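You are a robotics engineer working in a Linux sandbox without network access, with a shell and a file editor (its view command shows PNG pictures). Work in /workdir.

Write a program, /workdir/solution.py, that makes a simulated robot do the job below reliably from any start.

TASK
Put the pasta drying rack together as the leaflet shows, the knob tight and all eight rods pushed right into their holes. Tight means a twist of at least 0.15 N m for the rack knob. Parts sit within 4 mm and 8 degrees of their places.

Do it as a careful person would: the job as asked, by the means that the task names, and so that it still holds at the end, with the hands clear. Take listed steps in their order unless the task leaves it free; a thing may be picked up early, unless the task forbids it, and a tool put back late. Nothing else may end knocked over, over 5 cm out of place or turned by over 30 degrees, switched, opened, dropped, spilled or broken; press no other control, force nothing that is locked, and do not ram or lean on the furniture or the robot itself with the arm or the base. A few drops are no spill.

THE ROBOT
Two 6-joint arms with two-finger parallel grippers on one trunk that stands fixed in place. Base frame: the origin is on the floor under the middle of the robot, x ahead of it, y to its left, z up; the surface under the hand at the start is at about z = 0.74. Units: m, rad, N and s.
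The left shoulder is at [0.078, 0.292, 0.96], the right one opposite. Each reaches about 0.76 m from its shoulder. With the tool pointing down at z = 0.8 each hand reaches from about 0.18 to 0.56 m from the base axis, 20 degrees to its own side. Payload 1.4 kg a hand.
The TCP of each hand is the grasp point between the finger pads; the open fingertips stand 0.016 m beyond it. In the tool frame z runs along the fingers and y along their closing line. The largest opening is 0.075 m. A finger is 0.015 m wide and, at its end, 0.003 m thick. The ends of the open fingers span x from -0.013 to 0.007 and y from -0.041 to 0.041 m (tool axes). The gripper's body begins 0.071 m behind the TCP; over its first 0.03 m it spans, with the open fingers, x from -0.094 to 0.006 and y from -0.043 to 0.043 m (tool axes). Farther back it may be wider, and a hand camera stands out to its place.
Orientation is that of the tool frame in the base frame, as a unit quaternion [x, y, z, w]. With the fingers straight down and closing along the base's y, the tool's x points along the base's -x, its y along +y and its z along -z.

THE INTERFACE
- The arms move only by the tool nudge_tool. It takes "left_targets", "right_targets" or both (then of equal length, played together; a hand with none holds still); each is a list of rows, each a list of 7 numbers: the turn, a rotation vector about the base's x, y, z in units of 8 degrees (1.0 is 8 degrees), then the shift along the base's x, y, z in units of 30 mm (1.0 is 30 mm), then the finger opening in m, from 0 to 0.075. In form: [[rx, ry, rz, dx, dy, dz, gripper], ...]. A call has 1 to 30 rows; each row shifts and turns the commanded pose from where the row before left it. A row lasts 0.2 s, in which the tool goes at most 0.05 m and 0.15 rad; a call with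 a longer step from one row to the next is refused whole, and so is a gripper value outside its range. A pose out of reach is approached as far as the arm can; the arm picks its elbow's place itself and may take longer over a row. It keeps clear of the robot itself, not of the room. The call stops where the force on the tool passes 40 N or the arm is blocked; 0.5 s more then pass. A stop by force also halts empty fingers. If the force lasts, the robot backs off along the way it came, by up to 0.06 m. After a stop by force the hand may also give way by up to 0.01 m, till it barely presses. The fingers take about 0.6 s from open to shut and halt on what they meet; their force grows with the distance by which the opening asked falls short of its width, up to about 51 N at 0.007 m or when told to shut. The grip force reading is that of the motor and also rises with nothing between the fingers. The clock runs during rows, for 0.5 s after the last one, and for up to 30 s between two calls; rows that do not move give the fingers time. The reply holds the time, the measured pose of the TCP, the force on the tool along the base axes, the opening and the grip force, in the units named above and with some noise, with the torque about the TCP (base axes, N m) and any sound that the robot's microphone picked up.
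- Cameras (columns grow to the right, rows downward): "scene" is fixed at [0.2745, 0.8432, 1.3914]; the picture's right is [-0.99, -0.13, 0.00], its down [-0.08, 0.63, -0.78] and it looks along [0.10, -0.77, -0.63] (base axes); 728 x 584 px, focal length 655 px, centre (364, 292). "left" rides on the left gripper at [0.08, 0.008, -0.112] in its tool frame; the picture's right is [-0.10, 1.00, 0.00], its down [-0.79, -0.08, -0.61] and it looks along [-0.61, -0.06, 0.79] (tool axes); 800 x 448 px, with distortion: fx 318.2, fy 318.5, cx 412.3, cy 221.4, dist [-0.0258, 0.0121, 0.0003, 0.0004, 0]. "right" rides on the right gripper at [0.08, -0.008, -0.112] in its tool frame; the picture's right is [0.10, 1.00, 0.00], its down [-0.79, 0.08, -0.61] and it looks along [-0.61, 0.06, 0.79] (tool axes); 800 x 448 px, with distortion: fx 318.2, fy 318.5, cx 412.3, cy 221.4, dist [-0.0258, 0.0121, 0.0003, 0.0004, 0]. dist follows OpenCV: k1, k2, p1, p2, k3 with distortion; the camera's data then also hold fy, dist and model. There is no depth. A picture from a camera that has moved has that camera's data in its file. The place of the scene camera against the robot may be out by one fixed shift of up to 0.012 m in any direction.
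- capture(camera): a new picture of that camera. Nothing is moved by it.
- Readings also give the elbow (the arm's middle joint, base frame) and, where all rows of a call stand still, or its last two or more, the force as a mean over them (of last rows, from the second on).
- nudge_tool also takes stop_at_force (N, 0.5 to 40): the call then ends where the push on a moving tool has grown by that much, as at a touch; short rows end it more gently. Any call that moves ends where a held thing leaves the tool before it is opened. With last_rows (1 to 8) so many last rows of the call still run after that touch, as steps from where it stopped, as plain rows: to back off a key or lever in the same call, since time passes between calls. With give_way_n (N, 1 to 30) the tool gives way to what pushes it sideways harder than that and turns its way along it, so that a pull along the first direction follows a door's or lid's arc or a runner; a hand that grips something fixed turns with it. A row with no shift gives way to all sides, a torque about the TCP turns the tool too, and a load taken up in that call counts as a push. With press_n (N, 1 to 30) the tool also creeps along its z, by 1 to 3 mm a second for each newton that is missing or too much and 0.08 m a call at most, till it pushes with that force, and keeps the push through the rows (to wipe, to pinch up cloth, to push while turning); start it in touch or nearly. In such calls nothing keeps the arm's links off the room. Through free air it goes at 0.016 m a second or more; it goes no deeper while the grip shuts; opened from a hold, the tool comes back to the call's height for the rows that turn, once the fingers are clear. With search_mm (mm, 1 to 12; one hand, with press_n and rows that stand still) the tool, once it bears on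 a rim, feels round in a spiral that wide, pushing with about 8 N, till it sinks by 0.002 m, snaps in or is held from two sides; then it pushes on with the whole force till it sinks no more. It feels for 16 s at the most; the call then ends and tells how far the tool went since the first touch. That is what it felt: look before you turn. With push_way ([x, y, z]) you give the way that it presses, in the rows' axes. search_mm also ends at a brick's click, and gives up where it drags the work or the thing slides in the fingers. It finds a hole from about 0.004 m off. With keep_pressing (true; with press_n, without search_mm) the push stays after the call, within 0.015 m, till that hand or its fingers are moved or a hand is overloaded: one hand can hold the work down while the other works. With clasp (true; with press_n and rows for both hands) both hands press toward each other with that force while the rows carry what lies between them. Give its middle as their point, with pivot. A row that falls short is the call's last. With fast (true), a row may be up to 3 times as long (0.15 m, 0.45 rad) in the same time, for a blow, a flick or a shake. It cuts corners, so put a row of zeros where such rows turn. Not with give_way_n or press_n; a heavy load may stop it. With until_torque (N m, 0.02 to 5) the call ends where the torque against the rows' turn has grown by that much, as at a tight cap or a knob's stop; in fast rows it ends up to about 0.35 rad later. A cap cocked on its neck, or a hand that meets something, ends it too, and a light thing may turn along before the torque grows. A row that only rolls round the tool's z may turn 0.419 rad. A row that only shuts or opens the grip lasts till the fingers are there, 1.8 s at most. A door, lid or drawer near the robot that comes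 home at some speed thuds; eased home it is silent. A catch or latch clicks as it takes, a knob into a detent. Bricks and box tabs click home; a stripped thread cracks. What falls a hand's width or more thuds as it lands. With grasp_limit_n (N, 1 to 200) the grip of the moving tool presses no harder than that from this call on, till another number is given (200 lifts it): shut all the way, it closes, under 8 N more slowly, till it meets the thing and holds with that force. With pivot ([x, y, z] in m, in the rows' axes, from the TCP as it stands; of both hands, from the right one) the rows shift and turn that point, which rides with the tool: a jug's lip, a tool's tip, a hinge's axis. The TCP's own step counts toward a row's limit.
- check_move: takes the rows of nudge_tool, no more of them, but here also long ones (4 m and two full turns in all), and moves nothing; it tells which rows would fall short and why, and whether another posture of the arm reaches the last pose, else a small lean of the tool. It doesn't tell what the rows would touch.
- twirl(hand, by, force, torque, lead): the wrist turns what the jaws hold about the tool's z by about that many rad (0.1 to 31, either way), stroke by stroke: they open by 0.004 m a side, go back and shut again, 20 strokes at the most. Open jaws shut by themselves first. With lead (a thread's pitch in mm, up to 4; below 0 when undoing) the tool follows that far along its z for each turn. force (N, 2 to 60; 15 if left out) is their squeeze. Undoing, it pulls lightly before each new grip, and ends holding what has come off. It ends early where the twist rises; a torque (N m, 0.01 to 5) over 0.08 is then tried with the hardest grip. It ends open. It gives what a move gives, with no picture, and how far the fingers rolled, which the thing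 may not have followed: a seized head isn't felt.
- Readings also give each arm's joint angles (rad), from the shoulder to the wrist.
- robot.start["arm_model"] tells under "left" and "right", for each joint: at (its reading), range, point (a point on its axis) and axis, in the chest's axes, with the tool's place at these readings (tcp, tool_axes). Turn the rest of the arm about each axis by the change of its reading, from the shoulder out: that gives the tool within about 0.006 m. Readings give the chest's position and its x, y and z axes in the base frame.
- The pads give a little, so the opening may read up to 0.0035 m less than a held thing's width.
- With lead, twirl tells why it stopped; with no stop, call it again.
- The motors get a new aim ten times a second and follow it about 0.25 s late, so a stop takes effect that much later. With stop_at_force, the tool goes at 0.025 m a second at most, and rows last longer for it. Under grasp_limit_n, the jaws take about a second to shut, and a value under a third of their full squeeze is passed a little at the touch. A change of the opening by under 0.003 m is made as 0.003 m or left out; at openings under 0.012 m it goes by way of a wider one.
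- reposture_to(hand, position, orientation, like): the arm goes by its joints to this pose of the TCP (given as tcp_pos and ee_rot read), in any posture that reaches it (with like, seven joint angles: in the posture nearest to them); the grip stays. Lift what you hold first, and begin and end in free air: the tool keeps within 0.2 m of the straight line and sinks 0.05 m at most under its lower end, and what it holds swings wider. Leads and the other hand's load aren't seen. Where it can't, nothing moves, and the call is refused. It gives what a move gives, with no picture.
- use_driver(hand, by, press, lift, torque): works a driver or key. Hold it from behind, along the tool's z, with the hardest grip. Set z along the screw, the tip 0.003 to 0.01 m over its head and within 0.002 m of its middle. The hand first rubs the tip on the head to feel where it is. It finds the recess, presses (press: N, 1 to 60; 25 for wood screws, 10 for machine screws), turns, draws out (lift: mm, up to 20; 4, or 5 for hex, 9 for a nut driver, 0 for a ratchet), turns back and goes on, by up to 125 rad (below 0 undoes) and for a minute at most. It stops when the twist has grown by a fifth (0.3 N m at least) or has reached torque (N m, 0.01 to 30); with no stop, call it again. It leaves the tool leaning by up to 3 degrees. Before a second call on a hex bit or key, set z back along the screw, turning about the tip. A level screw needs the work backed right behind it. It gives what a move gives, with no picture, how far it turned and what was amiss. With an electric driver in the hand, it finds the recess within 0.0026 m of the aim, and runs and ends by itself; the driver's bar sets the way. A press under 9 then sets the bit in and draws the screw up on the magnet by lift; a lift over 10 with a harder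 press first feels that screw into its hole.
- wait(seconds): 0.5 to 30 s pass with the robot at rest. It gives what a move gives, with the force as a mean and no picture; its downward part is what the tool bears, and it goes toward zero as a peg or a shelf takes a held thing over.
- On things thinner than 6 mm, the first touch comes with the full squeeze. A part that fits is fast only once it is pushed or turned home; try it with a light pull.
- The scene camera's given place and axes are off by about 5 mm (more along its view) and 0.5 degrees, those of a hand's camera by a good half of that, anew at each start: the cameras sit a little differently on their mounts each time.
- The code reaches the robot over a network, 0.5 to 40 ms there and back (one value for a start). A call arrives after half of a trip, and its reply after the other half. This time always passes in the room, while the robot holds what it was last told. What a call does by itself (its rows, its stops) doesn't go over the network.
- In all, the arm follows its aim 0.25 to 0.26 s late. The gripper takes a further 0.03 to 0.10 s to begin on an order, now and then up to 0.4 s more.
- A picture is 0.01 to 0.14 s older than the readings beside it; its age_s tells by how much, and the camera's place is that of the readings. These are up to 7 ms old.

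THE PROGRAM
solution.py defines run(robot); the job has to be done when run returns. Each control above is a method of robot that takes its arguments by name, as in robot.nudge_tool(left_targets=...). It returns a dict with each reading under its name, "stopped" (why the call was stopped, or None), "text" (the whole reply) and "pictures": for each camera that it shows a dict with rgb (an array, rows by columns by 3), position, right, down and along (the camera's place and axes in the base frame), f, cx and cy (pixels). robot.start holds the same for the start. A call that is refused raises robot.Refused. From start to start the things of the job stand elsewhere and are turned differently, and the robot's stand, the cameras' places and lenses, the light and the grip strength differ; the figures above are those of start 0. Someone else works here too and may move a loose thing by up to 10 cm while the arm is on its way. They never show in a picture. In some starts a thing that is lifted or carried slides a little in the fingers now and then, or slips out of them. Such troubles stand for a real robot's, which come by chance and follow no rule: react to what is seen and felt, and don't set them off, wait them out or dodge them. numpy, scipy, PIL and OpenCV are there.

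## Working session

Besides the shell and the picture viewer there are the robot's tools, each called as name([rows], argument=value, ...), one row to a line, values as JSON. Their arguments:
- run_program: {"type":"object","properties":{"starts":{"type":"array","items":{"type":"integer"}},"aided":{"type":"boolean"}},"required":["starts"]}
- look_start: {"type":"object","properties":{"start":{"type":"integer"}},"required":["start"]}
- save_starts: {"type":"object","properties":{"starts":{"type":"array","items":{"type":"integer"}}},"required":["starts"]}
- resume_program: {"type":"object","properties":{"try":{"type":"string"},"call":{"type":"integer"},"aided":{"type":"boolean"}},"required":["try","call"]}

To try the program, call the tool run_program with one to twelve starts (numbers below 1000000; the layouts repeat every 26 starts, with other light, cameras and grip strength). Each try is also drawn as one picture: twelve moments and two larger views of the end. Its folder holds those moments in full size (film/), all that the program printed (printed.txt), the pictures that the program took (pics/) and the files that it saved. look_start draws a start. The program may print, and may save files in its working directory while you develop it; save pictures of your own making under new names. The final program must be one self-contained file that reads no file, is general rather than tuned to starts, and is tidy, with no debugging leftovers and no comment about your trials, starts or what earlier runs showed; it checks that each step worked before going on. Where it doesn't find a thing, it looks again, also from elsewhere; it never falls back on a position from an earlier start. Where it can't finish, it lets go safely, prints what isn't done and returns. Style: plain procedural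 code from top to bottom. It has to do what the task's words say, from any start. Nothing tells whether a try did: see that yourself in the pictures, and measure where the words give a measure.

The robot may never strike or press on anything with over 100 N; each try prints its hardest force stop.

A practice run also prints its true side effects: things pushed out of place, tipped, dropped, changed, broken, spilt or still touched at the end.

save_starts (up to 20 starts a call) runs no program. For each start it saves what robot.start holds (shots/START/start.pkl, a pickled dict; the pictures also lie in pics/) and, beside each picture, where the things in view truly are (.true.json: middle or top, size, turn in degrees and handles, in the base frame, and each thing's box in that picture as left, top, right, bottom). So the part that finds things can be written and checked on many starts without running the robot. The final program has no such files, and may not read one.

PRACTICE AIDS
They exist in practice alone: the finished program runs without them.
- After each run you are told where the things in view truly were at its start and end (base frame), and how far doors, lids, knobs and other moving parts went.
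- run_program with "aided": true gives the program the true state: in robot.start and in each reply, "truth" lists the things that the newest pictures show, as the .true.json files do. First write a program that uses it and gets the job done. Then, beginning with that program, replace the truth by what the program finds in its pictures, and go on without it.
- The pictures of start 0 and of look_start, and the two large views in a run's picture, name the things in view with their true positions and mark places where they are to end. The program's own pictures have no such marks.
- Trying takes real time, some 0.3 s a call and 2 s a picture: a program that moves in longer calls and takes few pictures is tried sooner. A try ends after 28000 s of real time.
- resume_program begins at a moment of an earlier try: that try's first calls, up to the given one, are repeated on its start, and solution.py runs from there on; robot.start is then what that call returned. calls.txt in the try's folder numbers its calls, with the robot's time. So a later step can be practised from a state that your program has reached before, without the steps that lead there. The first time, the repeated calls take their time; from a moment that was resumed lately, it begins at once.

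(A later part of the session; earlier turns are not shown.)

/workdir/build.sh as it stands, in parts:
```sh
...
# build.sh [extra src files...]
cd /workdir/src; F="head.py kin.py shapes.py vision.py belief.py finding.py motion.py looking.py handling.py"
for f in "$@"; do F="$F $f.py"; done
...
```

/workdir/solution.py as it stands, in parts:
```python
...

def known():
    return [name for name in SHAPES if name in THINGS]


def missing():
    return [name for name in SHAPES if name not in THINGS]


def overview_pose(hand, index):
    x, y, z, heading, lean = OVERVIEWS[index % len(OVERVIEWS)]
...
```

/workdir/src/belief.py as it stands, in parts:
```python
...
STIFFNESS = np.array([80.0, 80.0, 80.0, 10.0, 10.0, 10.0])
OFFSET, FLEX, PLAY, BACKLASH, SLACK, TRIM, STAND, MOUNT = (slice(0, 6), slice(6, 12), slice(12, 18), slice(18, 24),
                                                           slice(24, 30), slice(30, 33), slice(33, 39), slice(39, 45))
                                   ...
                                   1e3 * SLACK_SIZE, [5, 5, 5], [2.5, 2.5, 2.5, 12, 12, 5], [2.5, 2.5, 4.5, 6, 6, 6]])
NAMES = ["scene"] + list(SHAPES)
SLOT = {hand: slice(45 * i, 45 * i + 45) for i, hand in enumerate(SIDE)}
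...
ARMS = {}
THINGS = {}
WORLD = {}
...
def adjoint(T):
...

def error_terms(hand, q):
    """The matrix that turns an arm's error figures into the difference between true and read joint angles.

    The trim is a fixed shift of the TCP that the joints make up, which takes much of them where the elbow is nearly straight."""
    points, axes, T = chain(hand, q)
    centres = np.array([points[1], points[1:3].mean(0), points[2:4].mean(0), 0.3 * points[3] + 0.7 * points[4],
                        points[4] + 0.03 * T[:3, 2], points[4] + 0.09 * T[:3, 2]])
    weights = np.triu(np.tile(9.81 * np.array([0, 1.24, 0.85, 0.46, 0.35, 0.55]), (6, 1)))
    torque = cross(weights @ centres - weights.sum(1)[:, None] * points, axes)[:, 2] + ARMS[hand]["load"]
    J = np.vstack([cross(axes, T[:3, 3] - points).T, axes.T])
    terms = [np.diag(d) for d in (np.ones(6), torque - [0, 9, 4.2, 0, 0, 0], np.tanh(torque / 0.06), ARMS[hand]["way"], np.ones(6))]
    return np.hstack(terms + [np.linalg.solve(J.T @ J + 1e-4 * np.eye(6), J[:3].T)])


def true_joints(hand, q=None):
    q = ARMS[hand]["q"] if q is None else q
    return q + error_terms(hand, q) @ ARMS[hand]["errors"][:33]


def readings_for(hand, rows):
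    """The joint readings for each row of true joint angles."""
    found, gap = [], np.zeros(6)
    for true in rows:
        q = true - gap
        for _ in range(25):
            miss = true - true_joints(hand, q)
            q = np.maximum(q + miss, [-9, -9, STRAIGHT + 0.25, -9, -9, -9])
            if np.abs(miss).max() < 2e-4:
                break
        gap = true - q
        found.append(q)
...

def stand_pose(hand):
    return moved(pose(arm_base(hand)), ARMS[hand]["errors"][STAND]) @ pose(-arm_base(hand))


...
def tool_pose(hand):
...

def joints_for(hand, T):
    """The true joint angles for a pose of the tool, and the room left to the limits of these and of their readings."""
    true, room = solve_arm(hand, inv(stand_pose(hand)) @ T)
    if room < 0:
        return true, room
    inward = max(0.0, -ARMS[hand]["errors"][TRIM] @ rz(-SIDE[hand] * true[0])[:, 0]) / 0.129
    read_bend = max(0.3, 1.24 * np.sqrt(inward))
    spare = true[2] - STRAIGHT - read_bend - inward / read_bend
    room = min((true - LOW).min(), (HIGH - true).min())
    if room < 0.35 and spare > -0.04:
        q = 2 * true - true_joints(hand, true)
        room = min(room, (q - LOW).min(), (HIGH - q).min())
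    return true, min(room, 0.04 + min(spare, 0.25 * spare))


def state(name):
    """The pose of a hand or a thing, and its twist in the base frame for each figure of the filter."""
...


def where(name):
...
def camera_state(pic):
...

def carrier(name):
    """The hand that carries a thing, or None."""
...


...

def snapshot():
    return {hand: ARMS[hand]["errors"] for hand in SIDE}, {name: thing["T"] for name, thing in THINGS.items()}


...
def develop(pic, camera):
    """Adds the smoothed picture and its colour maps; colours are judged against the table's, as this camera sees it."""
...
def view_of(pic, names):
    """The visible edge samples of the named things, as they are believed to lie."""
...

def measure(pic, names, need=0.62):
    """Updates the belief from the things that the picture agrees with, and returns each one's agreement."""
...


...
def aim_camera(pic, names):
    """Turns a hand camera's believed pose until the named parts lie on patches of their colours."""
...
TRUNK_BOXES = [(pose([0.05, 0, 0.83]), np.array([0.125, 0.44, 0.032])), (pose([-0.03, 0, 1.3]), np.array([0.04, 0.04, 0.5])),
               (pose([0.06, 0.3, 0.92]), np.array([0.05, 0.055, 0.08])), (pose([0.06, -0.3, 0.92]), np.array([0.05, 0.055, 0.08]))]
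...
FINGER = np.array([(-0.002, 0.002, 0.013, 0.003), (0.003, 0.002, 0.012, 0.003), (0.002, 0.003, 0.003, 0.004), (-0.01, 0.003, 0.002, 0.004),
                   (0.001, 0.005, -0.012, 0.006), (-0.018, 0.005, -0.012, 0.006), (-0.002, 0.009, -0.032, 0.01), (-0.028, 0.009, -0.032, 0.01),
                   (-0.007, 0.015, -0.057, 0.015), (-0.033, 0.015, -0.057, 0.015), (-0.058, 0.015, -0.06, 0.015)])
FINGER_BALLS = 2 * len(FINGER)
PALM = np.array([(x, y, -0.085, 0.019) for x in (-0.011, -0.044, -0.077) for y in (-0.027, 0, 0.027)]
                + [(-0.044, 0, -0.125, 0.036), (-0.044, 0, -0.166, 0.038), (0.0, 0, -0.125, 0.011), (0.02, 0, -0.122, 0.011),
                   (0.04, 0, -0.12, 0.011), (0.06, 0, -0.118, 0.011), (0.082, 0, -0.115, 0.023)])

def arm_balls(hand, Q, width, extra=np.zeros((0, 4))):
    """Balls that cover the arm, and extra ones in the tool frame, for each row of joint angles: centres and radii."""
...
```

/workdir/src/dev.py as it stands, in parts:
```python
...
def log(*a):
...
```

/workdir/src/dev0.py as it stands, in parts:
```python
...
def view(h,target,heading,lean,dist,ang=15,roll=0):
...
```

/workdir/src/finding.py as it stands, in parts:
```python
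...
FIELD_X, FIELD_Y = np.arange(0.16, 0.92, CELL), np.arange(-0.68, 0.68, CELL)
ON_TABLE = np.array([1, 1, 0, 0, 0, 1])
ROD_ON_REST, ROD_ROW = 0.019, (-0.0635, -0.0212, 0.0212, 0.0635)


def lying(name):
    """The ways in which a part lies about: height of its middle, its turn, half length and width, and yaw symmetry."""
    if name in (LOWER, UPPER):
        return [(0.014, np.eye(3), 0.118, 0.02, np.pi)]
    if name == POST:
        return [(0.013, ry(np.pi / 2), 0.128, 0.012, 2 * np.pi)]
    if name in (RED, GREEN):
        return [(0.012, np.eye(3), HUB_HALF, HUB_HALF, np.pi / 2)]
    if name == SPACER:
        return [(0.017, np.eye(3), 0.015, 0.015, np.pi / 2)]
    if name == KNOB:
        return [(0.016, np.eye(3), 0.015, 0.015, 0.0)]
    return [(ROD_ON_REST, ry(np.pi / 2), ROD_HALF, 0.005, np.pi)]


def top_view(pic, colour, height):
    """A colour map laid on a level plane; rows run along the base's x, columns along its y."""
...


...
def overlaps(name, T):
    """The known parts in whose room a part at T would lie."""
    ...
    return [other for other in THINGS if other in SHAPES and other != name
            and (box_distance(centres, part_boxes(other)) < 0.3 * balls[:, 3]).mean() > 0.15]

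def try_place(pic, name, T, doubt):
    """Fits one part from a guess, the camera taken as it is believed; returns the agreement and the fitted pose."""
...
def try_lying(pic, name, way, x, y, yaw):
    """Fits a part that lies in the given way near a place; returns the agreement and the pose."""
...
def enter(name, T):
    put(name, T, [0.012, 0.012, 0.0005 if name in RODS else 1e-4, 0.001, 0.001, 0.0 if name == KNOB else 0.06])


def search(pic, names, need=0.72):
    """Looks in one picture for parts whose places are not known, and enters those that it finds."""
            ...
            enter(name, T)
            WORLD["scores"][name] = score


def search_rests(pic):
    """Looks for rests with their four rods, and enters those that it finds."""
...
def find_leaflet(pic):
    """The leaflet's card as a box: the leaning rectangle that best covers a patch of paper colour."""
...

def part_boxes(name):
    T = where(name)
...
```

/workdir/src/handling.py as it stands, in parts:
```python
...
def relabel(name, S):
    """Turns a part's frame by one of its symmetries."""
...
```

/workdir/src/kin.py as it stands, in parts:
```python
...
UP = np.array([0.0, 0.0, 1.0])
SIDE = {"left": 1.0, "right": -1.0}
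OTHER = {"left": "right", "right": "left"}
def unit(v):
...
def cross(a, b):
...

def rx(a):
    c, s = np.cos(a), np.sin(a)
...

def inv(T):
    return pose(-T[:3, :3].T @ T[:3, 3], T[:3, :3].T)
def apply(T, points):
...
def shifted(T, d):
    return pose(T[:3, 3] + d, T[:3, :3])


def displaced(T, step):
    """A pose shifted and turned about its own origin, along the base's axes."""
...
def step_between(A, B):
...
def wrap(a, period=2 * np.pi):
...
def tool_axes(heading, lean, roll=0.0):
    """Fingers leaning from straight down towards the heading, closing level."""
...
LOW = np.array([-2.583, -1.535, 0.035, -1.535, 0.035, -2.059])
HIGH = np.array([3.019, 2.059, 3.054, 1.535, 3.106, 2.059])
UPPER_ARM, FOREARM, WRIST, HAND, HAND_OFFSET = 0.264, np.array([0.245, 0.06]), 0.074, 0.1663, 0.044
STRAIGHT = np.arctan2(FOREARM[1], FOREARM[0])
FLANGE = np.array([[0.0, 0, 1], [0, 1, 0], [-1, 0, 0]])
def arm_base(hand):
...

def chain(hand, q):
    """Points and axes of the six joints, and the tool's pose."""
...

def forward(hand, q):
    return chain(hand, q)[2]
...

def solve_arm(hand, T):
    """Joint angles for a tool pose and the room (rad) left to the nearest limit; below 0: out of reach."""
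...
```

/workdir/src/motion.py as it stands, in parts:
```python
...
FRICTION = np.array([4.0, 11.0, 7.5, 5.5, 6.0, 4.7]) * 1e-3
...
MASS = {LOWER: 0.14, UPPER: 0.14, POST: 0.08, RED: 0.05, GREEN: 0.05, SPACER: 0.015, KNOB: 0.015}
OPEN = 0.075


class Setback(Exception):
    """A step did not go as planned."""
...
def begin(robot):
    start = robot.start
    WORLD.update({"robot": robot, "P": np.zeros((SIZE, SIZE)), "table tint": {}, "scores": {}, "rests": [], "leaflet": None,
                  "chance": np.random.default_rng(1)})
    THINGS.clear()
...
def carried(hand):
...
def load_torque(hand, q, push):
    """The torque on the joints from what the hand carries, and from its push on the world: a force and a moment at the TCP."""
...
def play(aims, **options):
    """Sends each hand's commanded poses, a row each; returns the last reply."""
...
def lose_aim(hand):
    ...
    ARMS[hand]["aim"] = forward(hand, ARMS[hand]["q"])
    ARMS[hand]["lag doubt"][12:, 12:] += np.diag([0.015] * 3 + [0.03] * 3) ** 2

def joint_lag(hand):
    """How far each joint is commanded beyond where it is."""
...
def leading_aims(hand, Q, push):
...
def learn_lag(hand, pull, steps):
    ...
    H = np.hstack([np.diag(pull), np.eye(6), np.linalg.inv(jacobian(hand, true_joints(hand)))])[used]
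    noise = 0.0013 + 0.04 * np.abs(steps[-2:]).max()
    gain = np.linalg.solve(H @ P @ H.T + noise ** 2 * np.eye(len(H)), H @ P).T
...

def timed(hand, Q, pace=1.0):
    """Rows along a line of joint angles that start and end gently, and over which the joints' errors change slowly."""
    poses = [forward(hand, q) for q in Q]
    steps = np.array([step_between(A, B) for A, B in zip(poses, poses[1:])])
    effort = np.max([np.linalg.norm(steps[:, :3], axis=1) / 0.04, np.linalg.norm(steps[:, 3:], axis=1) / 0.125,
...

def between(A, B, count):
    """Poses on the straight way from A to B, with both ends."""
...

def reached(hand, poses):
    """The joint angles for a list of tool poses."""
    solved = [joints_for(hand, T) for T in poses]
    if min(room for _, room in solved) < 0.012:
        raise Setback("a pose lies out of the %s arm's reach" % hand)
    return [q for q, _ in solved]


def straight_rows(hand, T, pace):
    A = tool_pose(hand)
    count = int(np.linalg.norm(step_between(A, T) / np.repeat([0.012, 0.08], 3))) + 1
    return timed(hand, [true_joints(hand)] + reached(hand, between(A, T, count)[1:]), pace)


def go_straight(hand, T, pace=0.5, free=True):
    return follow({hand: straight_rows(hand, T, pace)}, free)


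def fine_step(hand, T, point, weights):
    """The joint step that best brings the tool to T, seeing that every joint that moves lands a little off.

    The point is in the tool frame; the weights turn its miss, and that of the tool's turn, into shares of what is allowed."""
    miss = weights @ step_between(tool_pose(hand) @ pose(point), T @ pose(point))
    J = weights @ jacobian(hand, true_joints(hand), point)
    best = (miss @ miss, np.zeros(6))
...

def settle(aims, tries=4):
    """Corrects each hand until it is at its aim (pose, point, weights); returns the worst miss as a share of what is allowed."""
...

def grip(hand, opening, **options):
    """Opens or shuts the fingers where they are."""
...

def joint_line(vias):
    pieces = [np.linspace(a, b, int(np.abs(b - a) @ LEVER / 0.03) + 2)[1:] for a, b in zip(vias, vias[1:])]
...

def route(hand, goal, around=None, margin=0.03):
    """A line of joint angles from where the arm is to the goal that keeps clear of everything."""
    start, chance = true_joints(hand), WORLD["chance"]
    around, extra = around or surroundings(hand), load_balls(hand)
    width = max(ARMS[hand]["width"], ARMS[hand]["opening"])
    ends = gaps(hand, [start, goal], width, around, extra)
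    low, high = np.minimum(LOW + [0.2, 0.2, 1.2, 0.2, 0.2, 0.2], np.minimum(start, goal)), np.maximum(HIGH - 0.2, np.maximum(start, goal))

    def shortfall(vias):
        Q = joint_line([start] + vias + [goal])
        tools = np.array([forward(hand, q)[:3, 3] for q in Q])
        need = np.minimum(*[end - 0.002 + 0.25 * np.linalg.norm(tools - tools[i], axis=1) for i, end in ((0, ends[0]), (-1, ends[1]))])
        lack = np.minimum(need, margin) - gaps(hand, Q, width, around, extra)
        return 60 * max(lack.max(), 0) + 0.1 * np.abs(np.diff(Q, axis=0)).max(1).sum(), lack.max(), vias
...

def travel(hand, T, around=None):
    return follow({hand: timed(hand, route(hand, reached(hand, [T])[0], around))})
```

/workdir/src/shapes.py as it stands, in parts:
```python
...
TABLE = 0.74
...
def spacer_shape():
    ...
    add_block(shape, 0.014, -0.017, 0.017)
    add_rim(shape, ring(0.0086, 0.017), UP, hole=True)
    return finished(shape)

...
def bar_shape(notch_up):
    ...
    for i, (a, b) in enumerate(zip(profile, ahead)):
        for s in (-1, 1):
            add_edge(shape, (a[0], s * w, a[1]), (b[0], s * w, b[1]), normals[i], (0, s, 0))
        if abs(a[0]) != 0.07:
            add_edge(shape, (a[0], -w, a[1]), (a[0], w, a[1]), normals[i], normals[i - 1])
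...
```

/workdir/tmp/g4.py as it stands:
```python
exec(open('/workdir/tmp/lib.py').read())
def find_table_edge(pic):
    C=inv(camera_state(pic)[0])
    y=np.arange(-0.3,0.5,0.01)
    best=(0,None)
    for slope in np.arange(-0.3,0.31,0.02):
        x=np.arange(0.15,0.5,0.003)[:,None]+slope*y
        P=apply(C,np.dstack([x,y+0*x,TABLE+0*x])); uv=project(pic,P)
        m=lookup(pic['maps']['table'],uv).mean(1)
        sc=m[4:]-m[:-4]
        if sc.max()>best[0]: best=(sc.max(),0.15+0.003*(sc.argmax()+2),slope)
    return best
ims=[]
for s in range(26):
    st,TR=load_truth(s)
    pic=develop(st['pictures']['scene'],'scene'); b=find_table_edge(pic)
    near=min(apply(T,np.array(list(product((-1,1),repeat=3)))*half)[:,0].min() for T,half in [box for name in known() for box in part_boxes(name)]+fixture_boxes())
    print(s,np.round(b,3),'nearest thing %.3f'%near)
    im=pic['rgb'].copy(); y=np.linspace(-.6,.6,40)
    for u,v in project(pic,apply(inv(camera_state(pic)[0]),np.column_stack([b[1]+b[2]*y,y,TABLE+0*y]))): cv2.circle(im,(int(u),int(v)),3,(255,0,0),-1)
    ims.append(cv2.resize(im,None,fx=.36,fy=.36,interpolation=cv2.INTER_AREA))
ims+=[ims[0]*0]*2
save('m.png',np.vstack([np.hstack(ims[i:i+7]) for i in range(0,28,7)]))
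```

```bash
cd /workdir; mkdir -p old/v2; cp src/*.py old/v2/; cd src; rm -f x[1-9].py x1[0-2].py e1.py e2.py dev0.py shapes_dev.py vis_dev.py
python3 - <<'EOF'
import re
def sub(f,a,b):
    s=open(f).read(); assert a in s,(f,a); open(f,'w').write(s.replace(a,b,1))
def between(f,a,b,new):
    s=open(f).read(); i=s.index(a); j=s.index(b,i) if b else len(s); open(f,'w').write(s[:i]+new+s[j:])
between('kin.py','def rx(a)','def inv(T)','''def about(axis, angle):
    """A turn about the x, y or z axis. Like the poses and the arms' kinematics, it also takes whole arrays."""
    R = np.zeros(np.shape(angle) + (3, 3))
    i, j = (axis + 1) % 3, (axis + 2) % 3
    R[..., axis, axis] = 1
    R[..., i, i] = R[..., j, j] = np.cos(angle)
    R[..., j, i] = np.sin(angle)
    R[..., i, j] = -R[..., j, i]
    return R


def rx(angle):
    return about(0, angle)


def ry(angle):
    return about(1, angle)


def rz(angle):
    return about(2, angle)


def pose(p=(0, 0, 0), R=np.eye(3)):
    T = np.zeros(max(np.shape(p)[:-1], R.shape[:-2], key=len) + (4, 4))
    T[..., :3, :3], T[..., :3, 3], T[..., 3, 3] = R, p, 1
    return T


''')
sub('kin.py','''    return pose(T[:3, 3] + d, T[:3, :3])
''','''    return pose(T[..., :3, 3] + d, T[..., :3, :3])


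def backed(T, distance):
    return shifted(T, -distance * T[..., :3, 2])


def swung(T, centre, angle):
    """A pose turned about the upright line through a centre."""
    return pose(centre, rz(angle)) @ pose(-centre) @ T
''')
between('kin.py','def chain(','def forward(','''def bearing(hand, point):
    return np.arctan2(point[1] - arm_base(hand)[1], point[0] - arm_base(hand)[0])


def chain(hand, q):
    """Points and axes of the six joints, and the tool's pose."""
    s, q = SIDE[hand], np.asarray(q)
    R = rz(-s * q[..., 0])
    points, axes = [arm_base(hand) + 0 * R[..., 0]], [-s * R[..., 2]]
    points.append(points[0] + 0.02 * R[..., 0])
    axes += [R[..., 1]] * 3
    R = R @ ry(q[..., 1])
    points.append(points[1] + UPPER_ARM * R[..., 2])
    R = R @ ry(q[..., 2] - np.pi / 2)
    points.append(points[2] + FOREARM[0] * R[..., 0] + FOREARM[1] * R[..., 2])
    R = R @ ry(q[..., 3])
    points.append(points[3] + WRIST * R[..., 0])
    axes.append(s * R[..., 2])
    R = R @ rz(s * (q[..., 4] - np.pi / 2))
    points.append(points[4])
    axes.append(-s * R[..., 0])
    R = R @ rx(-s * q[..., 5]) @ FLANGE
    return np.stack(points, -2), np.stack(axes, -2), pose(points[4] + HAND * R[..., 2] + HAND_OFFSET * R[..., 0], R)


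''')
between('kin.py','def solve_arm(',None,'''def limit_room(q):
    return np.minimum(q - LOW, HIGH - q).min(-1)


def solve_arm(hand, T):
    """Joint angles for a tool pose and the room (rad) left to the nearest limit; below 0: out of reach."""
    s = SIDE[hand]
    w = T[..., :3, 3] - HAND * T[..., :3, 2] - HAND_OFFSET * T[..., :3, 0] - arm_base(hand)
    swing = np.arctan2(w[..., 1], w[..., 0])
    M = rz(-swing) @ T[..., :3, :3] @ FLANGE.T
    pitch = np.arctan2(-M[..., 2, 0], M[..., 0, 0])
    yaw = np.arcsin(np.clip(M[..., 1, 0], -1, 1))
    roll = np.arctan2(-M[..., 1, 2], M[..., 1, 1])
    r = np.hypot(w[..., 0], w[..., 1]) - 0.02 - WRIST * np.cos(pitch)
    z = w[..., 2] + WRIST * np.sin(pitch)
    fore = np.linalg.norm(FOREARM)
    c = (r * r + z * z - UPPER_ARM ** 2 - fore ** 2) / (2 * UPPER_ARM * fore)
    bend = np.arccos(np.clip(c, -1, 1))
    shoulder = np.arctan2(r, z) - np.arctan2(fore * np.sin(bend), UPPER_ARM + fore * np.cos(bend))
    elbow = bend + STRAIGHT
    q = np.stack([-s * swing, shoulder, elbow, wrap(pitch - shoulder - elbow + np.pi / 2), np.pi / 2 + s * yaw, -s * roll], -1)
    return q, np.minimum(limit_room(q), 3 * (1 - c))
''')
between('belief.py','def error_terms(','def stand_pose(','''def error_terms(hand, q):
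    """The matrix that turns an arm's error figures into the difference between true and read joint angles.

    The trim is a fixed shift of the TCP that the joints make up, which takes much of them where the elbow is nearly straight."""
    points, axes, T = chain(hand, q)
    centres = LINK_CENTRES @ points + np.array([0, 0, 0, 0, 0.03, 0.09])[:, None] * T[..., None, :3, 2]
    torque = cross(LINK_WEIGHTS @ centres - LINK_WEIGHTS.sum(1)[:, None] * points, axes)[..., 2] + ARMS[hand]["load"]
    J = np.concatenate([cross(axes, T[..., None, :3, 3] - points), axes], -1)
    one = np.ones_like(torque)
    terms = [np.eye(6) * d[..., None] for d in (one, torque - [0, 9, 4.2, 0, 0, 0], np.tanh(torque / 0.06), one * ARMS[hand]["way"], one)]
    return np.concatenate(terms + [np.linalg.solve(J @ J.swapaxes(-1, -2) + 1e-4 * np.eye(6), J[..., :3])], -1)


def true_joints(hand, q=None):
    q = ARMS[hand]["q"] if q is None else q
    return q + error_terms(hand, q) @ ARMS[hand]["errors"][:33]


def readings_for(hand, true):
    """The joint readings that go with true joint angles."""
    q = true = np.asarray(true)
    for _ in range(25):
        miss = true - true_joints(hand, q)
        q = np.maximum(q + miss, [-9, -9, STRAIGHT + 0.25, -9, -9, -9])
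        if np.abs(miss).max() < 2e-4:
            break
    return q


''')
sub('belief.py','NAMES = ["scene"]','''LINK_CENTRES = np.array([[0, 1, 0, 0, 0, 0], [0, 0.5, 0.5, 0, 0, 0], [0, 0, 0.5, 0.5, 0, 0], [0, 0, 0, 0.3, 0.7, 0], [0, 0, 0, 0, 1, 0], [0, 0, 0, 0, 1, 0]])
LINK_WEIGHTS = np.triu(np.tile(9.81 * np.array([0, 1.24, 0.85, 0.46, 0.35, 0.55]), (6, 1)))
NAMES = ["scene"]''')
between('belief.py','def joints_for(','def state(','''def joints_for(hand, T):
    """The true joint angles for poses of the tool, and the room left to the limits of these and of their readings."""
    true, room = solve_arm(hand, inv(stand_pose(hand)) @ T)
    inward = np.maximum(0.0, rz(-SIDE[hand] * true[..., 0])[..., 0] @ -ARMS[hand]["errors"][TRIM]) / 0.129
    read_bend = np.maximum(0.3, 1.24 * np.sqrt(inward))
    spare = true[..., 2] - STRAIGHT - read_bend - inward / read_bend
    room = np.array(np.minimum(np.where(room < 0, room, limit_room(true)), 0.04 + np.minimum(spare, 0.25 * spare)))
    close = (room > 0) & (limit_room(true) < 0.35)
    room[close] = np.minimum(room[close], limit_room(2 * true[close] - true_joints(hand, true[close])))
    return true, room


''')
between('belief.py','def arm_balls(',None,'''def hand_balls(width):
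    return np.vstack([FINGER * [1, s, 1, 1] + [0, s * width / 2, 0, 0] for s in (-1, 1)] + [PALM])


def arm_balls(hand, Q, width, extra=np.zeros((0, 4))):
    """Balls that cover the arm, and extra ones in the tool frame, for each row of joint angles: centres and radii."""
    local = np.vstack([hand_balls(width), extra])
    points, axes, T = chain(hand, Q)
    bulge, (shoulder, elbow, wrist, knuckle) = SIDE[hand] * axes[:, 4], points[:, 1:5].swapaxes(0, 1)
    links = [knuckle + 0.055 * bulge, (wrist + knuckle) / 2 + 0.04 * bulge, wrist]
    links += [elbow + (wrist - elbow) * f for f in (0.8, 0.6, 0.4, 0.2, 0)] + [shoulder + (elbow - shoulder) * f for f in (0.8, 0.6, 0.4)]
    centres = np.concatenate([local[:, :3] @ T[:, :3, :3].swapaxes(1, 2) + T[:, None, :3, 3], np.stack(links, 1)], 1)
    radii = np.concatenate([local[:, 3], [0.038, 0.036, 0.042, 0.04, 0.042, 0.045, 0.055, 0.055, 0.048, 0.04, 0.038]])
    return apply(stand_pose(hand), centres), radii
''')
EOF
cd ..; cat > tmp/g5.py <<'EOF'
import pickle,types,time,numpy as np
def load(d):
    g={}
    for f in ('head','kin','shapes','vision','belief','finding','motion','looking'): exec(compile(open(f'/workdir/{d}/{f}.py').read(),f,'exec'),g)
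    arms,things,world,start=pickle.load(open('/workdir/runs/029_start0/ck/539.pkl','rb'))
    g['ARMS'].update(arms);g['THINGS'].update(things);g['WORLD'].update(world); return g
a,b=load('old/v2'),load('src')
rng=np.random.default_rng(0); Q=rng.uniform([-1,-.5,.4,-1.5,.3,-2],[1,1.5,2.5,1.5,2.8,2],(400,6))
for h in ('left','right'):
    T=np.array([a['forward'](h,q) for q in Q]); print(abs(T-b['forward'](h,Q)).max())
    print(abs(np.array([a['true_joints'](h,q) for q in Q])-b['true_joints'](h,Q)).max())
    ra=[a['joints_for'](h,t) for t in T]; q,r=b['joints_for'](h,T); r0=np.array([x[1] for x in ra]); ok=(r0>0)|(r>0)
    print(abs(np.array([x[0] for x in ra])-q).max(),abs(r0-r)[ok].max(),b['joints_for'](h,T[3])[1],r[3])
    print(abs(a['arm_balls'](h,Q,.03)[0]-b['arm_balls'](h,Q,.03)[0]).max())
    ok=r>0.04; print(abs(a['readings_for'](h,q[ok])-b['readings_for'](h,q[ok])).max())
for g in (a,b):
    t=time.time()
    for q in Q: g['tool_state']('left')
    print((time.time()-t)/400)
EOF
OMP_NUM_THREADS=1 python3 tmp/g5.py
```

```text
0.0
5.551115123125783e-17
0.0 5.551115123125783e-17 -0.31806637355620687 -0.31806637355620687
0.0
0.00010869703317428758
0.0
1.1102230246251565e-16
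0.0 0.0 0.032657830037847745 0.032657830037847745
0.0
6.957235688898056e-05
0.00022659480571746827
0.00022876918315887452
```

```bash
cd /workdir/src; cat > /workdir/tmp/ed.py <<'EOF'
import os; os.chdir('/workdir/src')
def sub(f,a,b):
    s=open(f).read(); assert a in s,(f,a); open(f,'w').write(s.replace(a,b,1))
def between(f,a,b,new):
    s=open(f).read(); i=s.index(a); j=s.index(b,i) if b else len(s); open(f,'w').write(s[:i]+new+s[j:])
EOF
python3 - <<'EOF'
exec(open('/workdir/tmp/ed.py').read())
sub('motion.py','''"scores": {}, "rests": [], "leaflet": None,
                  "chance": np.random.default_rng(1)})''','''"rests": [], "leaflet": None, "site": None,
                  "rack": [], "holes": {}, "tight": False, "chance": np.random.default_rng(1)})''')
between('motion.py','''    noise = 0.0013''','def timed(','''    noise = np.eye(len(H)) * (0.0013 + 0.04 * np.abs(steps[-2:]).max()) ** 2
    miss = (joint_lag(hand) + arm["load"] / STIFFNESS)[used] - H @ guess
    if miss @ np.linalg.solve(H @ P @ H.T + noise, miss) > 60:
        P[12:, 12:] += AIM_LOST
    gain = np.linalg.solve(H @ P @ H.T + noise, H @ P).T
    guess = guess + gain @ miss
    arm.update({"friction": np.clip(guess[:6], 0.4 * FRICTION, 2.2 * FRICTION), "droop": guess[6:12],
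                "aim": displaced(arm["aim"], -guess[12:]), "lag doubt": P - gain @ H @ P})


def follow(paths, free=True, pushes=None, fingers_first=False, **options):
    """Leads each hand along rows of joint angles, at whose end it pushes as given. A stop that was not asked for is a setback."""
    starts = {hand: true_joints(hand) for hand in paths}
    pushes = pushes or dict.fromkeys(paths, np.zeros(6))
    led = {hand: leading_aims(hand, Q, pushes[hand]) for hand, Q in paths.items()}
    reply = play({hand: [ARMS[hand]["aim"]] * fingers_first + aims for hand, (aims, _) in led.items()}, **options)
    for hand, Q in paths.items():
        push = np.zeros(6) if reply["stopped"] else pushes[hand]
        ARMS[hand].update(push=push, load=load_torque(hand, ARMS[hand]["q"], push))
        if free and not reply["stopped"]:
            learn_lag(hand, led[hand][1], np.diff([starts[hand], *Q], axis=0))
    if reply["stopped"] and not options:
        raise Setback("a move was stopped: %s" % reply["stopped"])
    return reply


''')
sub('motion.py','''+= np.diag([0.015] * 3 + [0.03] * 3) ** 2''','''+= AIM_LOST''')
sub('motion.py','''OPEN = 0.075
''','''AIM_LOST = np.diag([0.015] * 3 + [0.05] * 3) ** 2
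OPEN = 0.075
''')
sub('motion.py','''    poses = [forward(hand, q) for q in Q]
''','''    poses = forward(hand, Q)
''')
between('motion.py','def between(A','def fine_step','''def reached(hand, poses):
    """The joint angles for poses of the tool."""
    Q, room = joints_for(hand, np.asarray(poses))
    if room.min() < 0.012:
        raise Setback("a pose lies out of the %s arm's reach" % hand)
    return Q


def rows_through(hand, poses, pace):
    return timed(hand, np.vstack([true_joints(hand), reached(hand, poses)]), pace)


def straight_rows(hand, T, pace):
    A = tool_pose(hand)
    step = step_between(A, T)
    count = int(np.linalg.norm(step / np.repeat([0.012, 0.08], 3))) + 1
    return rows_through(hand, [displaced(A, step * (i + 1) / count) for i in range(count)], pace)


def go_straight(hand, T, pace=0.5, free=True):
    return follow({hand: straight_rows(hand, T, pace)}, free)


''')
between('motion.py','def settle(','def grip(','''def settle(aims, tries=2):
    """Corrects each hand that is farther from its aim (pose, point, weights) than is allowed."""
    for _ in range(tries):
        steps = {hand: fine_step(hand, *aim) for hand, aim in aims.items()}
        paths = {hand: timed(hand, true_joints(hand) + [0 * step, step], 0.5) if miss > 12 else [true_joints(hand) + step]
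                 for hand, (miss, step) in steps.items() if miss > 1 and step.any()}
        if paths:
            follow(paths)


''')
between('motion.py','def grip(','def joint_line(','''def grip(hand, opening):
    """Opens or shuts the fingers where they are."""
    ARMS[hand]["opening"] = opening
    play({hand: [ARMS[hand]["aim"]]})


# ---------------------------------------------------------------- keeping clear of things

def fixture_boxes():
    """The leaflet and the rods' rests, each a plate with two ridges."""
    boxes = [] if WORLD["leaflet"] is None else [(WORLD["leaflet"], np.array([0.055, 0.23, 0.16]))]
    for rest in WORLD["rests"]:
        boxes.append((rest @ pose([0, 0, 0.003]), np.array([0.06, 0.09, 0.003])))
        boxes += [(rest @ pose([x, 0, 0.01]), np.array([0.006, 0.088, 0.01])) for x in (-0.046, 0.046)]
    return boxes


def obstacles(skip=()):
    return [box for name in known() if name not in skip for box in part_boxes(name, where(name))] + fixture_boxes()


def balls_of(name, T):
    return np.column_stack([apply(T, SHAPES[name]["balls"][:, :3]), SHAPES[name]["balls"][:, 3]])


def load_balls(hand):
    return np.vstack([NO_BALLS] + [balls_of(name, inv(tool_pose(hand)) @ where(name)) for name in carried(hand)])


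def gaps(hand, Q, width, boxes, extra=NO_BALLS, other=()):
    """For each set of joint angles, the least gap (up to 0.05 m) between the arm with extra balls and the table, the trunk,
    the boxes and the other arm at its rows of joint angles. The arm's bulk keeps farther off than the fingers do."""
    Q = np.asarray(Q)
    centres, radii = arm_balls(hand, Q.reshape(-1, 6), width, extra)
    radii = radii + np.where(radii > 0.0185, 0.005, 0)
    front = FINGER_BALLS + len(PALM) + len(extra) + 3
    gap = (np.minimum(box_distance(centres, boxes), centres[..., 2] - TABLE) - radii).min(1)
    gap = np.minimum(gap, (box_distance(centres[:, :front], TRUNK_BOXES) - radii[:front]).min(1))
    if len(other) and len(centres):
        others, sizes = arm_balls(OTHER[hand], np.asarray(other), ARMS[OTHER[hand]]["width"])
        apart = (cdist(centres.reshape(-1, 3), others.reshape(-1, 3)) - np.tile(sizes, len(others))).min(1)
        gap = np.minimum(gap, (apart.reshape(len(centres), -1) - radii).min(1) - ARMS_APART)
    return np.minimum(gap, 0.05).reshape(Q.shape[:-1])


''')
sub('motion.py','''OPEN = 0.075
''','''ARMS_APART = 0.02
OPEN = 0.075
''')
sub('motion.py','def route(hand, goal, around=None, margin=0.03):','def route(hand, goal, margin=0.03):')
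sub('motion.py','''    around, extra = around or surroundings(hand), load_balls(hand)
    width = max(ARMS[hand]["width"], ARMS[hand]["opening"])
    ends = gaps(hand, [start, goal], width, around, extra)
''','''    around = max(ARMS[hand]["width"], ARMS[hand]["opening"]), obstacles(carried(hand)), load_balls(hand), [true_joints(OTHER[hand])]
    ends = gaps(hand, [start, goal], *around)
''')
sub('motion.py','''np.array([forward(hand, q)[:3, 3] for q in Q])''','''forward(hand, Q)[:, :3, 3]''')
sub('motion.py','''gaps(hand, Q, width, around, extra)''','''gaps(hand, Q, *around)''')
between('motion.py','def travel(',None,'''def travel(hand, T):
    follow({hand: timed(hand, route(hand, reached(hand, T)))})


def back_off(hands, distance=0.05):
    """Draws the hands back along their fingers, as far as they can reach."""
    paths = {}
    for hand in hands:
        poses = np.array([backed(tool_pose(hand), d) for d in np.arange(distance, 0, -0.01)[::-1]])
        poses = poses[np.minimum.accumulate(joints_for(hand, poses)[1]) > 0.012]
        paths[hand] = rows_through(hand, poses, 0.5) if len(poses) else [true_joints(hand)]
    follow(paths)


def stand_back(hand):
    T = pose([0.3, 0.42 * SIDE[hand], 1.0], tool_axes(0.2 * SIDE[hand], 0.25))
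    if np.linalg.norm(tool_pose(hand)[:3, 3] - T[:3, 3]) > 0.03:
        travel(hand, T)
''')
sub('belief.py','extra=np.zeros((0, 4))','extra=NO_BALLS')
sub('belief.py','FINGER_BALLS = 2 * len(FINGER)\n','FINGER_BALLS, NO_BALLS = 2 * len(FINGER), np.zeros((0, 4))\n')
sub('belief.py','''def carrier(name):''','''def known():
    return [name for name in SHAPES if name in THINGS]


def missing():
    return [name for name in SHAPES if name not in THINGS]


def carrier(name):''')
sub('belief.py','''def snapshot():''','''def relabel(name, T):
    """Gives a part the pose T, in which it looks the same as before."""
    S = inv(where(name)) @ T
    A, P = adjoint(inv(S)), WORLD["P"]
    THINGS[name]["T"] = THINGS[name]["T"] @ S
    P[SLOT[name], :] = A @ P[SLOT[name], :]
    P[:, SLOT[name]] = P[:, SLOT[name]] @ A.T


def forget(name):
    """A part is no longer where it was, and neither is anything that sat on it."""
    for child in [child for child in known() if THINGS[child]["parent"] == name]:
        forget(child)
    del THINGS[name]
    WORLD["rack"] = [part for part in WORLD["rack"] if part != name]
    WORLD["holes"] = {hole: rod for hole, rod in WORLD["holes"].items() if rod != name}
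    WORLD["tight"] = WORLD["tight"] and name != KNOB


def snapshot():''')
sub('shapes.py','''    add_rim(shape, ring(0.0086, 0.017), UP, hole=True)
''','''    for s in (-1, 1):
        add_rim(shape, ring(0.0086, s * 0.017), s * UP, hole=True)
''')
between('finding.py','def part_boxes(',None,'''def find_table_edge(pic):
    """How sharply the table's colour sets in at its near edge, and the x of that edge."""
    x, y = np.meshgrid(np.arange(0.15, 0.5, 0.003), np.arange(-0.45, 0.45, 0.01), indexing="ij")
    P = apply(inv(camera_state(pic)[0]), np.dstack([x, y, np.full_like(x, TABLE)]))
    share = lookup(pic["maps"]["table"], project(pic, P)).mean(1)
    rise = share[4:] - share[:-4]
    return rise.max(), x[rise.argmax() + 2, 0]


def part_boxes(name, T, grow=0.0):
    return [(T @ pose(box[:3]), box[3:] + grow) for box in SHAPES[name]["boxes"]]


def box_distance(points, boxes, reach=0.11):
    """The signed distance from each point to the nearest of the boxes, up to a reach."""
    flat = np.reshape(points, (-1, 3))
    nearest, heights = np.full(len(flat), reach), flat[:, 2].copy()
    for T, half in boxes:
        span = np.abs(T[:3, :3]) @ half + reach
        near = np.flatnonzero(np.abs(heights - T[2, 3]) < span[2])
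        near = near[np.abs(flat[near, 1] - T[1, 3]) < span[1]]
        if len(near):
            x, y, z = np.abs(T[:3, :3].T @ (flat[near] - T[:3, 3]).T) - half[:, None]
            outside = np.sqrt(np.maximum(x, 0) ** 2 + np.maximum(y, 0) ** 2 + np.maximum(z, 0) ** 2)
            nearest[near] = np.minimum(nearest[near], outside + np.minimum(np.maximum(x, np.maximum(y, z)), 0))
    return nearest.reshape(np.shape(points)[:-1])
''')
sub('finding.py','part_boxes(other))','part_boxes(other, where(other)))')
sub('finding.py','''            WORLD["scores"][name] = score
''','')
sub('finding.py','ON_TABLE = np.array([1, 1, 0, 0, 0, 1])\n','')
between('finding.py','def lying(','def top_view(','''def lying(name):
    """The ways in which a part lies about, the usual one first: height of its middle, its turn, half length and width, and yaw symmetry."""
    if name in (LOWER, UPPER):
        return [(0.014, np.eye(3), 0.118, 0.02, np.pi)]
    if name == POST:
        return [(0.013, ry(np.pi / 2), 0.128, 0.012, 2 * np.pi)]
    if name in (RED, GREEN):
        return [(0.012, np.eye(3), HUB_HALF, HUB_HALF, np.pi / 2)]
    if name == SPACER:
        return [(0.017, np.eye(3), 0.015, 0.015, np.pi / 2), (0.014, ry(np.pi / 2), 0.017, 0.014, np.pi)]
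    if name == KNOB:
        return [(0.016, np.eye(3), 0.015, 0.015, 0.0), (0.0155, ry(np.pi / 2 - 0.09), 0.016, 0.015, 2 * np.pi)]
    return [(height, ry(np.pi / 2), ROD_HALF, 0.005, np.pi) for height in (ROD_ON_REST, 0.005)]


''')
between('finding.py','def search(','def search_rests(','''def search(pic, names, fallen, need=0.72):
    """Looks in one picture for parts whose places are not known, fallen over if need be, and enters those that it finds."""
    tries = []
    for name in names:
        for way in lying(name)[:1 + fallen]:
            for x, y, yaw in likely_places(pic, name, way, 10 if name in RODS else 4):
                for extra in np.arange(0, way[4] + 1e-6 - 0.5, 0.52 if name in (SPACER, KNOB) else np.pi) if way[4] else (0,):
                    tries.append((*try_lying(pic, name, way, x, y, yaw + extra), name))
    for score, T, name in sorted(tries, key=lambda t: -t[0]):
        if score >= need and name not in THINGS and not overlaps(name, T):
            enter(name, T)


''')
sub('finding.py','''0.001, 0.001, 0.0 if name == KNOB else 0.06])''','''0.001, 0.001, 0.06])''')
EOF
cat > looking.py <<'EOF'


# ---------------------------------------------------------------- looking

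OVERVIEWS = [(0.30, 0.23, 1.0, -8, 4), (0.40, 0.24, 0.98, -45, 12), (0.36, 0.30, 0.96, 22, 6), (0.44, 0.14, 0.99, -25, 22),
             (0.29, 0.15, 0.95, -55, -4), (0.33, 0.40, 0.96, -15, -2)]
AGREES = 0.62


def picture(camera):
    return develop(WORLD["robot"].capture(camera=camera)["pictures"][camera], camera)


def overview_pose(hand, index):
    x, y, z, heading, lean = OVERVIEWS[index]
    return pose([x, y * SIDE[hand], z], tool_axes(np.radians(heading) * SIDE[hand], np.radians(lean)))


def search_missing(pic, fallen=False):
    """Enters the parts that are not known and that this picture shows."""
    before = known()
    search(pic, [name for name in missing() if name not in RODS], fallen)
    if len(WORLD["rests"]) < 2:
        search_rests(pic)
    else:
        for rod in [name for name in missing() if name in RODS]:
            search(pic, [rod], fallen, 0.8)
    if len(known()) > len(before):
        measure(pic, [name for name in known() if name not in before])


def tell_bars_apart(pic, evidence):
    """From straight above the two bars look alike; slanting views show which has its notch upward.

    Adds this picture's to the evidence that they are named rightly, and swaps them where it falls below zero."""
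    if LOWER in THINGS and UPPER in THINGS:
        places, poses = {name: THINGS.pop(name) for name in (LOWER, UPPER)}, {}
        for name, other in ((LOWER, UPPER), (UPPER, LOWER)):
            scores = [try_place(pic, bar, places[name]["T"], [0.002, 0.002, 0.001, 0.005, 0.005, 0.01])[0] for bar in (name, other)]
            evidence += (scores[0] - scores[1]) * (max(scores) > 0.7)
            poses[other] = places[name]["T"]
        THINGS.update(places)
        if evidence < 0:
            for name, T in poses.items():
                enter(name, T)
    return abs(evidence)


def survey():
    """Finds the table, the leaflet and all parts, and learns how the arms and cameras truly stand."""
    pic = develop(WORLD["robot"].start["pictures"]["scene"], "scene")
    leaflets, edges, evidence = [find_leaflet(pic)], [find_table_edge(pic)], 0.0
    WORLD["leaflet"] = leaflets[0][1]
    search_missing(pic)
    for index in range(len(OVERVIEWS)):
        for hand in SIDE:
            if index > 2:
                travel(OTHER[hand], overview_pose(OTHER[hand], 0))
            travel(hand, overview_pose(hand, index))
            pic = picture(hand)
            aim_camera(pic, known())
            if sum(score > 0.75 for score in measure(pic, known()).values()) >= 2:
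                search_missing(pic)
                evidence = tell_bars_apart(pic, evidence)
        pic = picture("scene")
        measure(pic, known())
        search_missing(pic)
        if index < 2:
            leaflets.append(find_leaflet(pic))
            edges.append(find_table_edge(pic))
            WORLD["leaflet"] = max(leaflets, key=lambda found: found[0])[1]
        if index >= 1 and not missing():
            break
    if missing():
        raise Setback("not found: %s" % ", ".join(missing()))
    places = np.array([where(name)[:3, 3] for name in known()])
    WORLD["table"] = min(max(edges)[1], places[:, 0].min()), places[:, 1].min() - 0.06, places[:, 1].max() + 0.06


def look(camera, names, others=3):
    """Measures the named things in a new picture, with a few near them that steady the camera's pose; returns how well they agree."""
    pic = picture(camera)
    eye = camera_state(pic)[0][:3, 3]
    rest = sorted(view_of(pic, [name for name in known() if name not in names]), key=lambda name: np.linalg.norm(where(name)[:3, 3] - eye))
    scores = measure(pic, list(names) + rest[:others], AGREES)
    return [scores.get(name, 0.0) for name in names]


def viewing_pose(hand, point, heading, lean, distance, angle):
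    """The tool's pose from which its camera sees a point at a distance, so many degrees off the fingers' direction."""
    R = tool_axes(heading, np.radians(lean))
    sight = np.array([-np.sin(np.radians(angle)), 0, np.cos(np.radians(angle))])
    return pose(point - R @ (ARMS[hand]["mount"][:3, 3] + distance * sight), R)


def seen_from(hand, q, names, point):
    """How much of the named things' edges near a point the hand's camera would see from these joint angles."""
    now, ARMS[hand]["q"] = ARMS[hand]["q"], readings_for(hand, q)
    views = view_of(dict(WORLD["robot"].start["pictures"][hand], camera=hand), names)
    ARMS[hand]["q"] = now
    return [views[name]["weight"] @ np.exp(-np.linalg.norm(apply(where(name), views[name]["X"]) - point, axis=1) / 0.08)
            if name in views else 0.0 for name in names]


def watch(hand, names, point, coming=()):
    """Takes a hand to where its camera has a good view of the named things near a point, across the other camera's view.

    The other arm may yet go to the joint angles in coming."""
    tilts = (25, 40, 55) if point[2] < TABLE + 0.1 else (55, 70)
    views = list(product((0, 25, -25, 50, -50, 75, -75), tilts, (0.2, 0.24, 0.3, 0.38)))
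    poses = np.array([viewing_pose(hand, point, bearing(hand, point) + np.radians(swing), lean, distance, 17) for swing, lean, distance in views])
    Q, room = joints_for(hand, poses)
    gap = gaps(hand, Q, OPEN, obstacles(carried(hand)), load_balls(hand), [true_joints(OTHER[hand]), *coming])
    other_sight = unit(camera_state({"camera": OTHER[hand]})[0][:3, 3] - point)
    options = []
    for i in np.flatnonzero((room > 0.08) & (gap > 0.02)):
        repeat = abs(unit(apply(poses[i], ARMS[hand]["mount"][:3, 3]) - point) @ other_sight)
        options.append((4 * views[i][2] + 1.5 * repeat + 0.25 * np.abs(Q[i] - ARMS[hand]["q"]).max(), i))
    if not options:
        raise Setback("the %s hand finds no place to look from" % hand)
    best = min((cost - np.log(np.add(seen_from(hand, Q[i], names, point), 1)).sum(), i) for cost, i in sorted(options)[:25])[1]
    ARMS[hand]["opening"] = ARMS[hand]["opening"] if carried(hand) else OPEN
    travel(hand, poses[best])
EOF
sed -i 's/def measure(pic, names, need=0.62):/def measure(pic, names, need=0.62):/' belief.py; grep -n "surroundings\|part_boxes" *.py
```

```text
dev.py:90:    log("route", hand, "to", (forward(hand, goal)[:3, 3] * 1e3).round(), "%.1fs" % (time.time() - t0), len(Q), "gap %.0f" % (1e3 * gaps(hand, Q, ARMS[hand]["width"], around or surroundings(hand), load_balls(hand)).min()))
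finding.py:66:            and (box_distance(centres, part_boxes(other, where(other))) < 0.3 * balls[:, 3]).mean() > 0.15]
finding.py:163:def part_boxes(name, T, grow=0.0):
handling.py:79:                around = around or surroundings(hand, skip=[name], other=False)
handling.py:112:    boxes = surroundings(None, skip=[name], other=False)[0] + (foot_boxes(WORLD["site"]) if "site" in WORLD else [])
motion.py:233:    return [box for name in known() if name not in skip for box in part_boxes(name, where(name))] + fixture_boxes()
```

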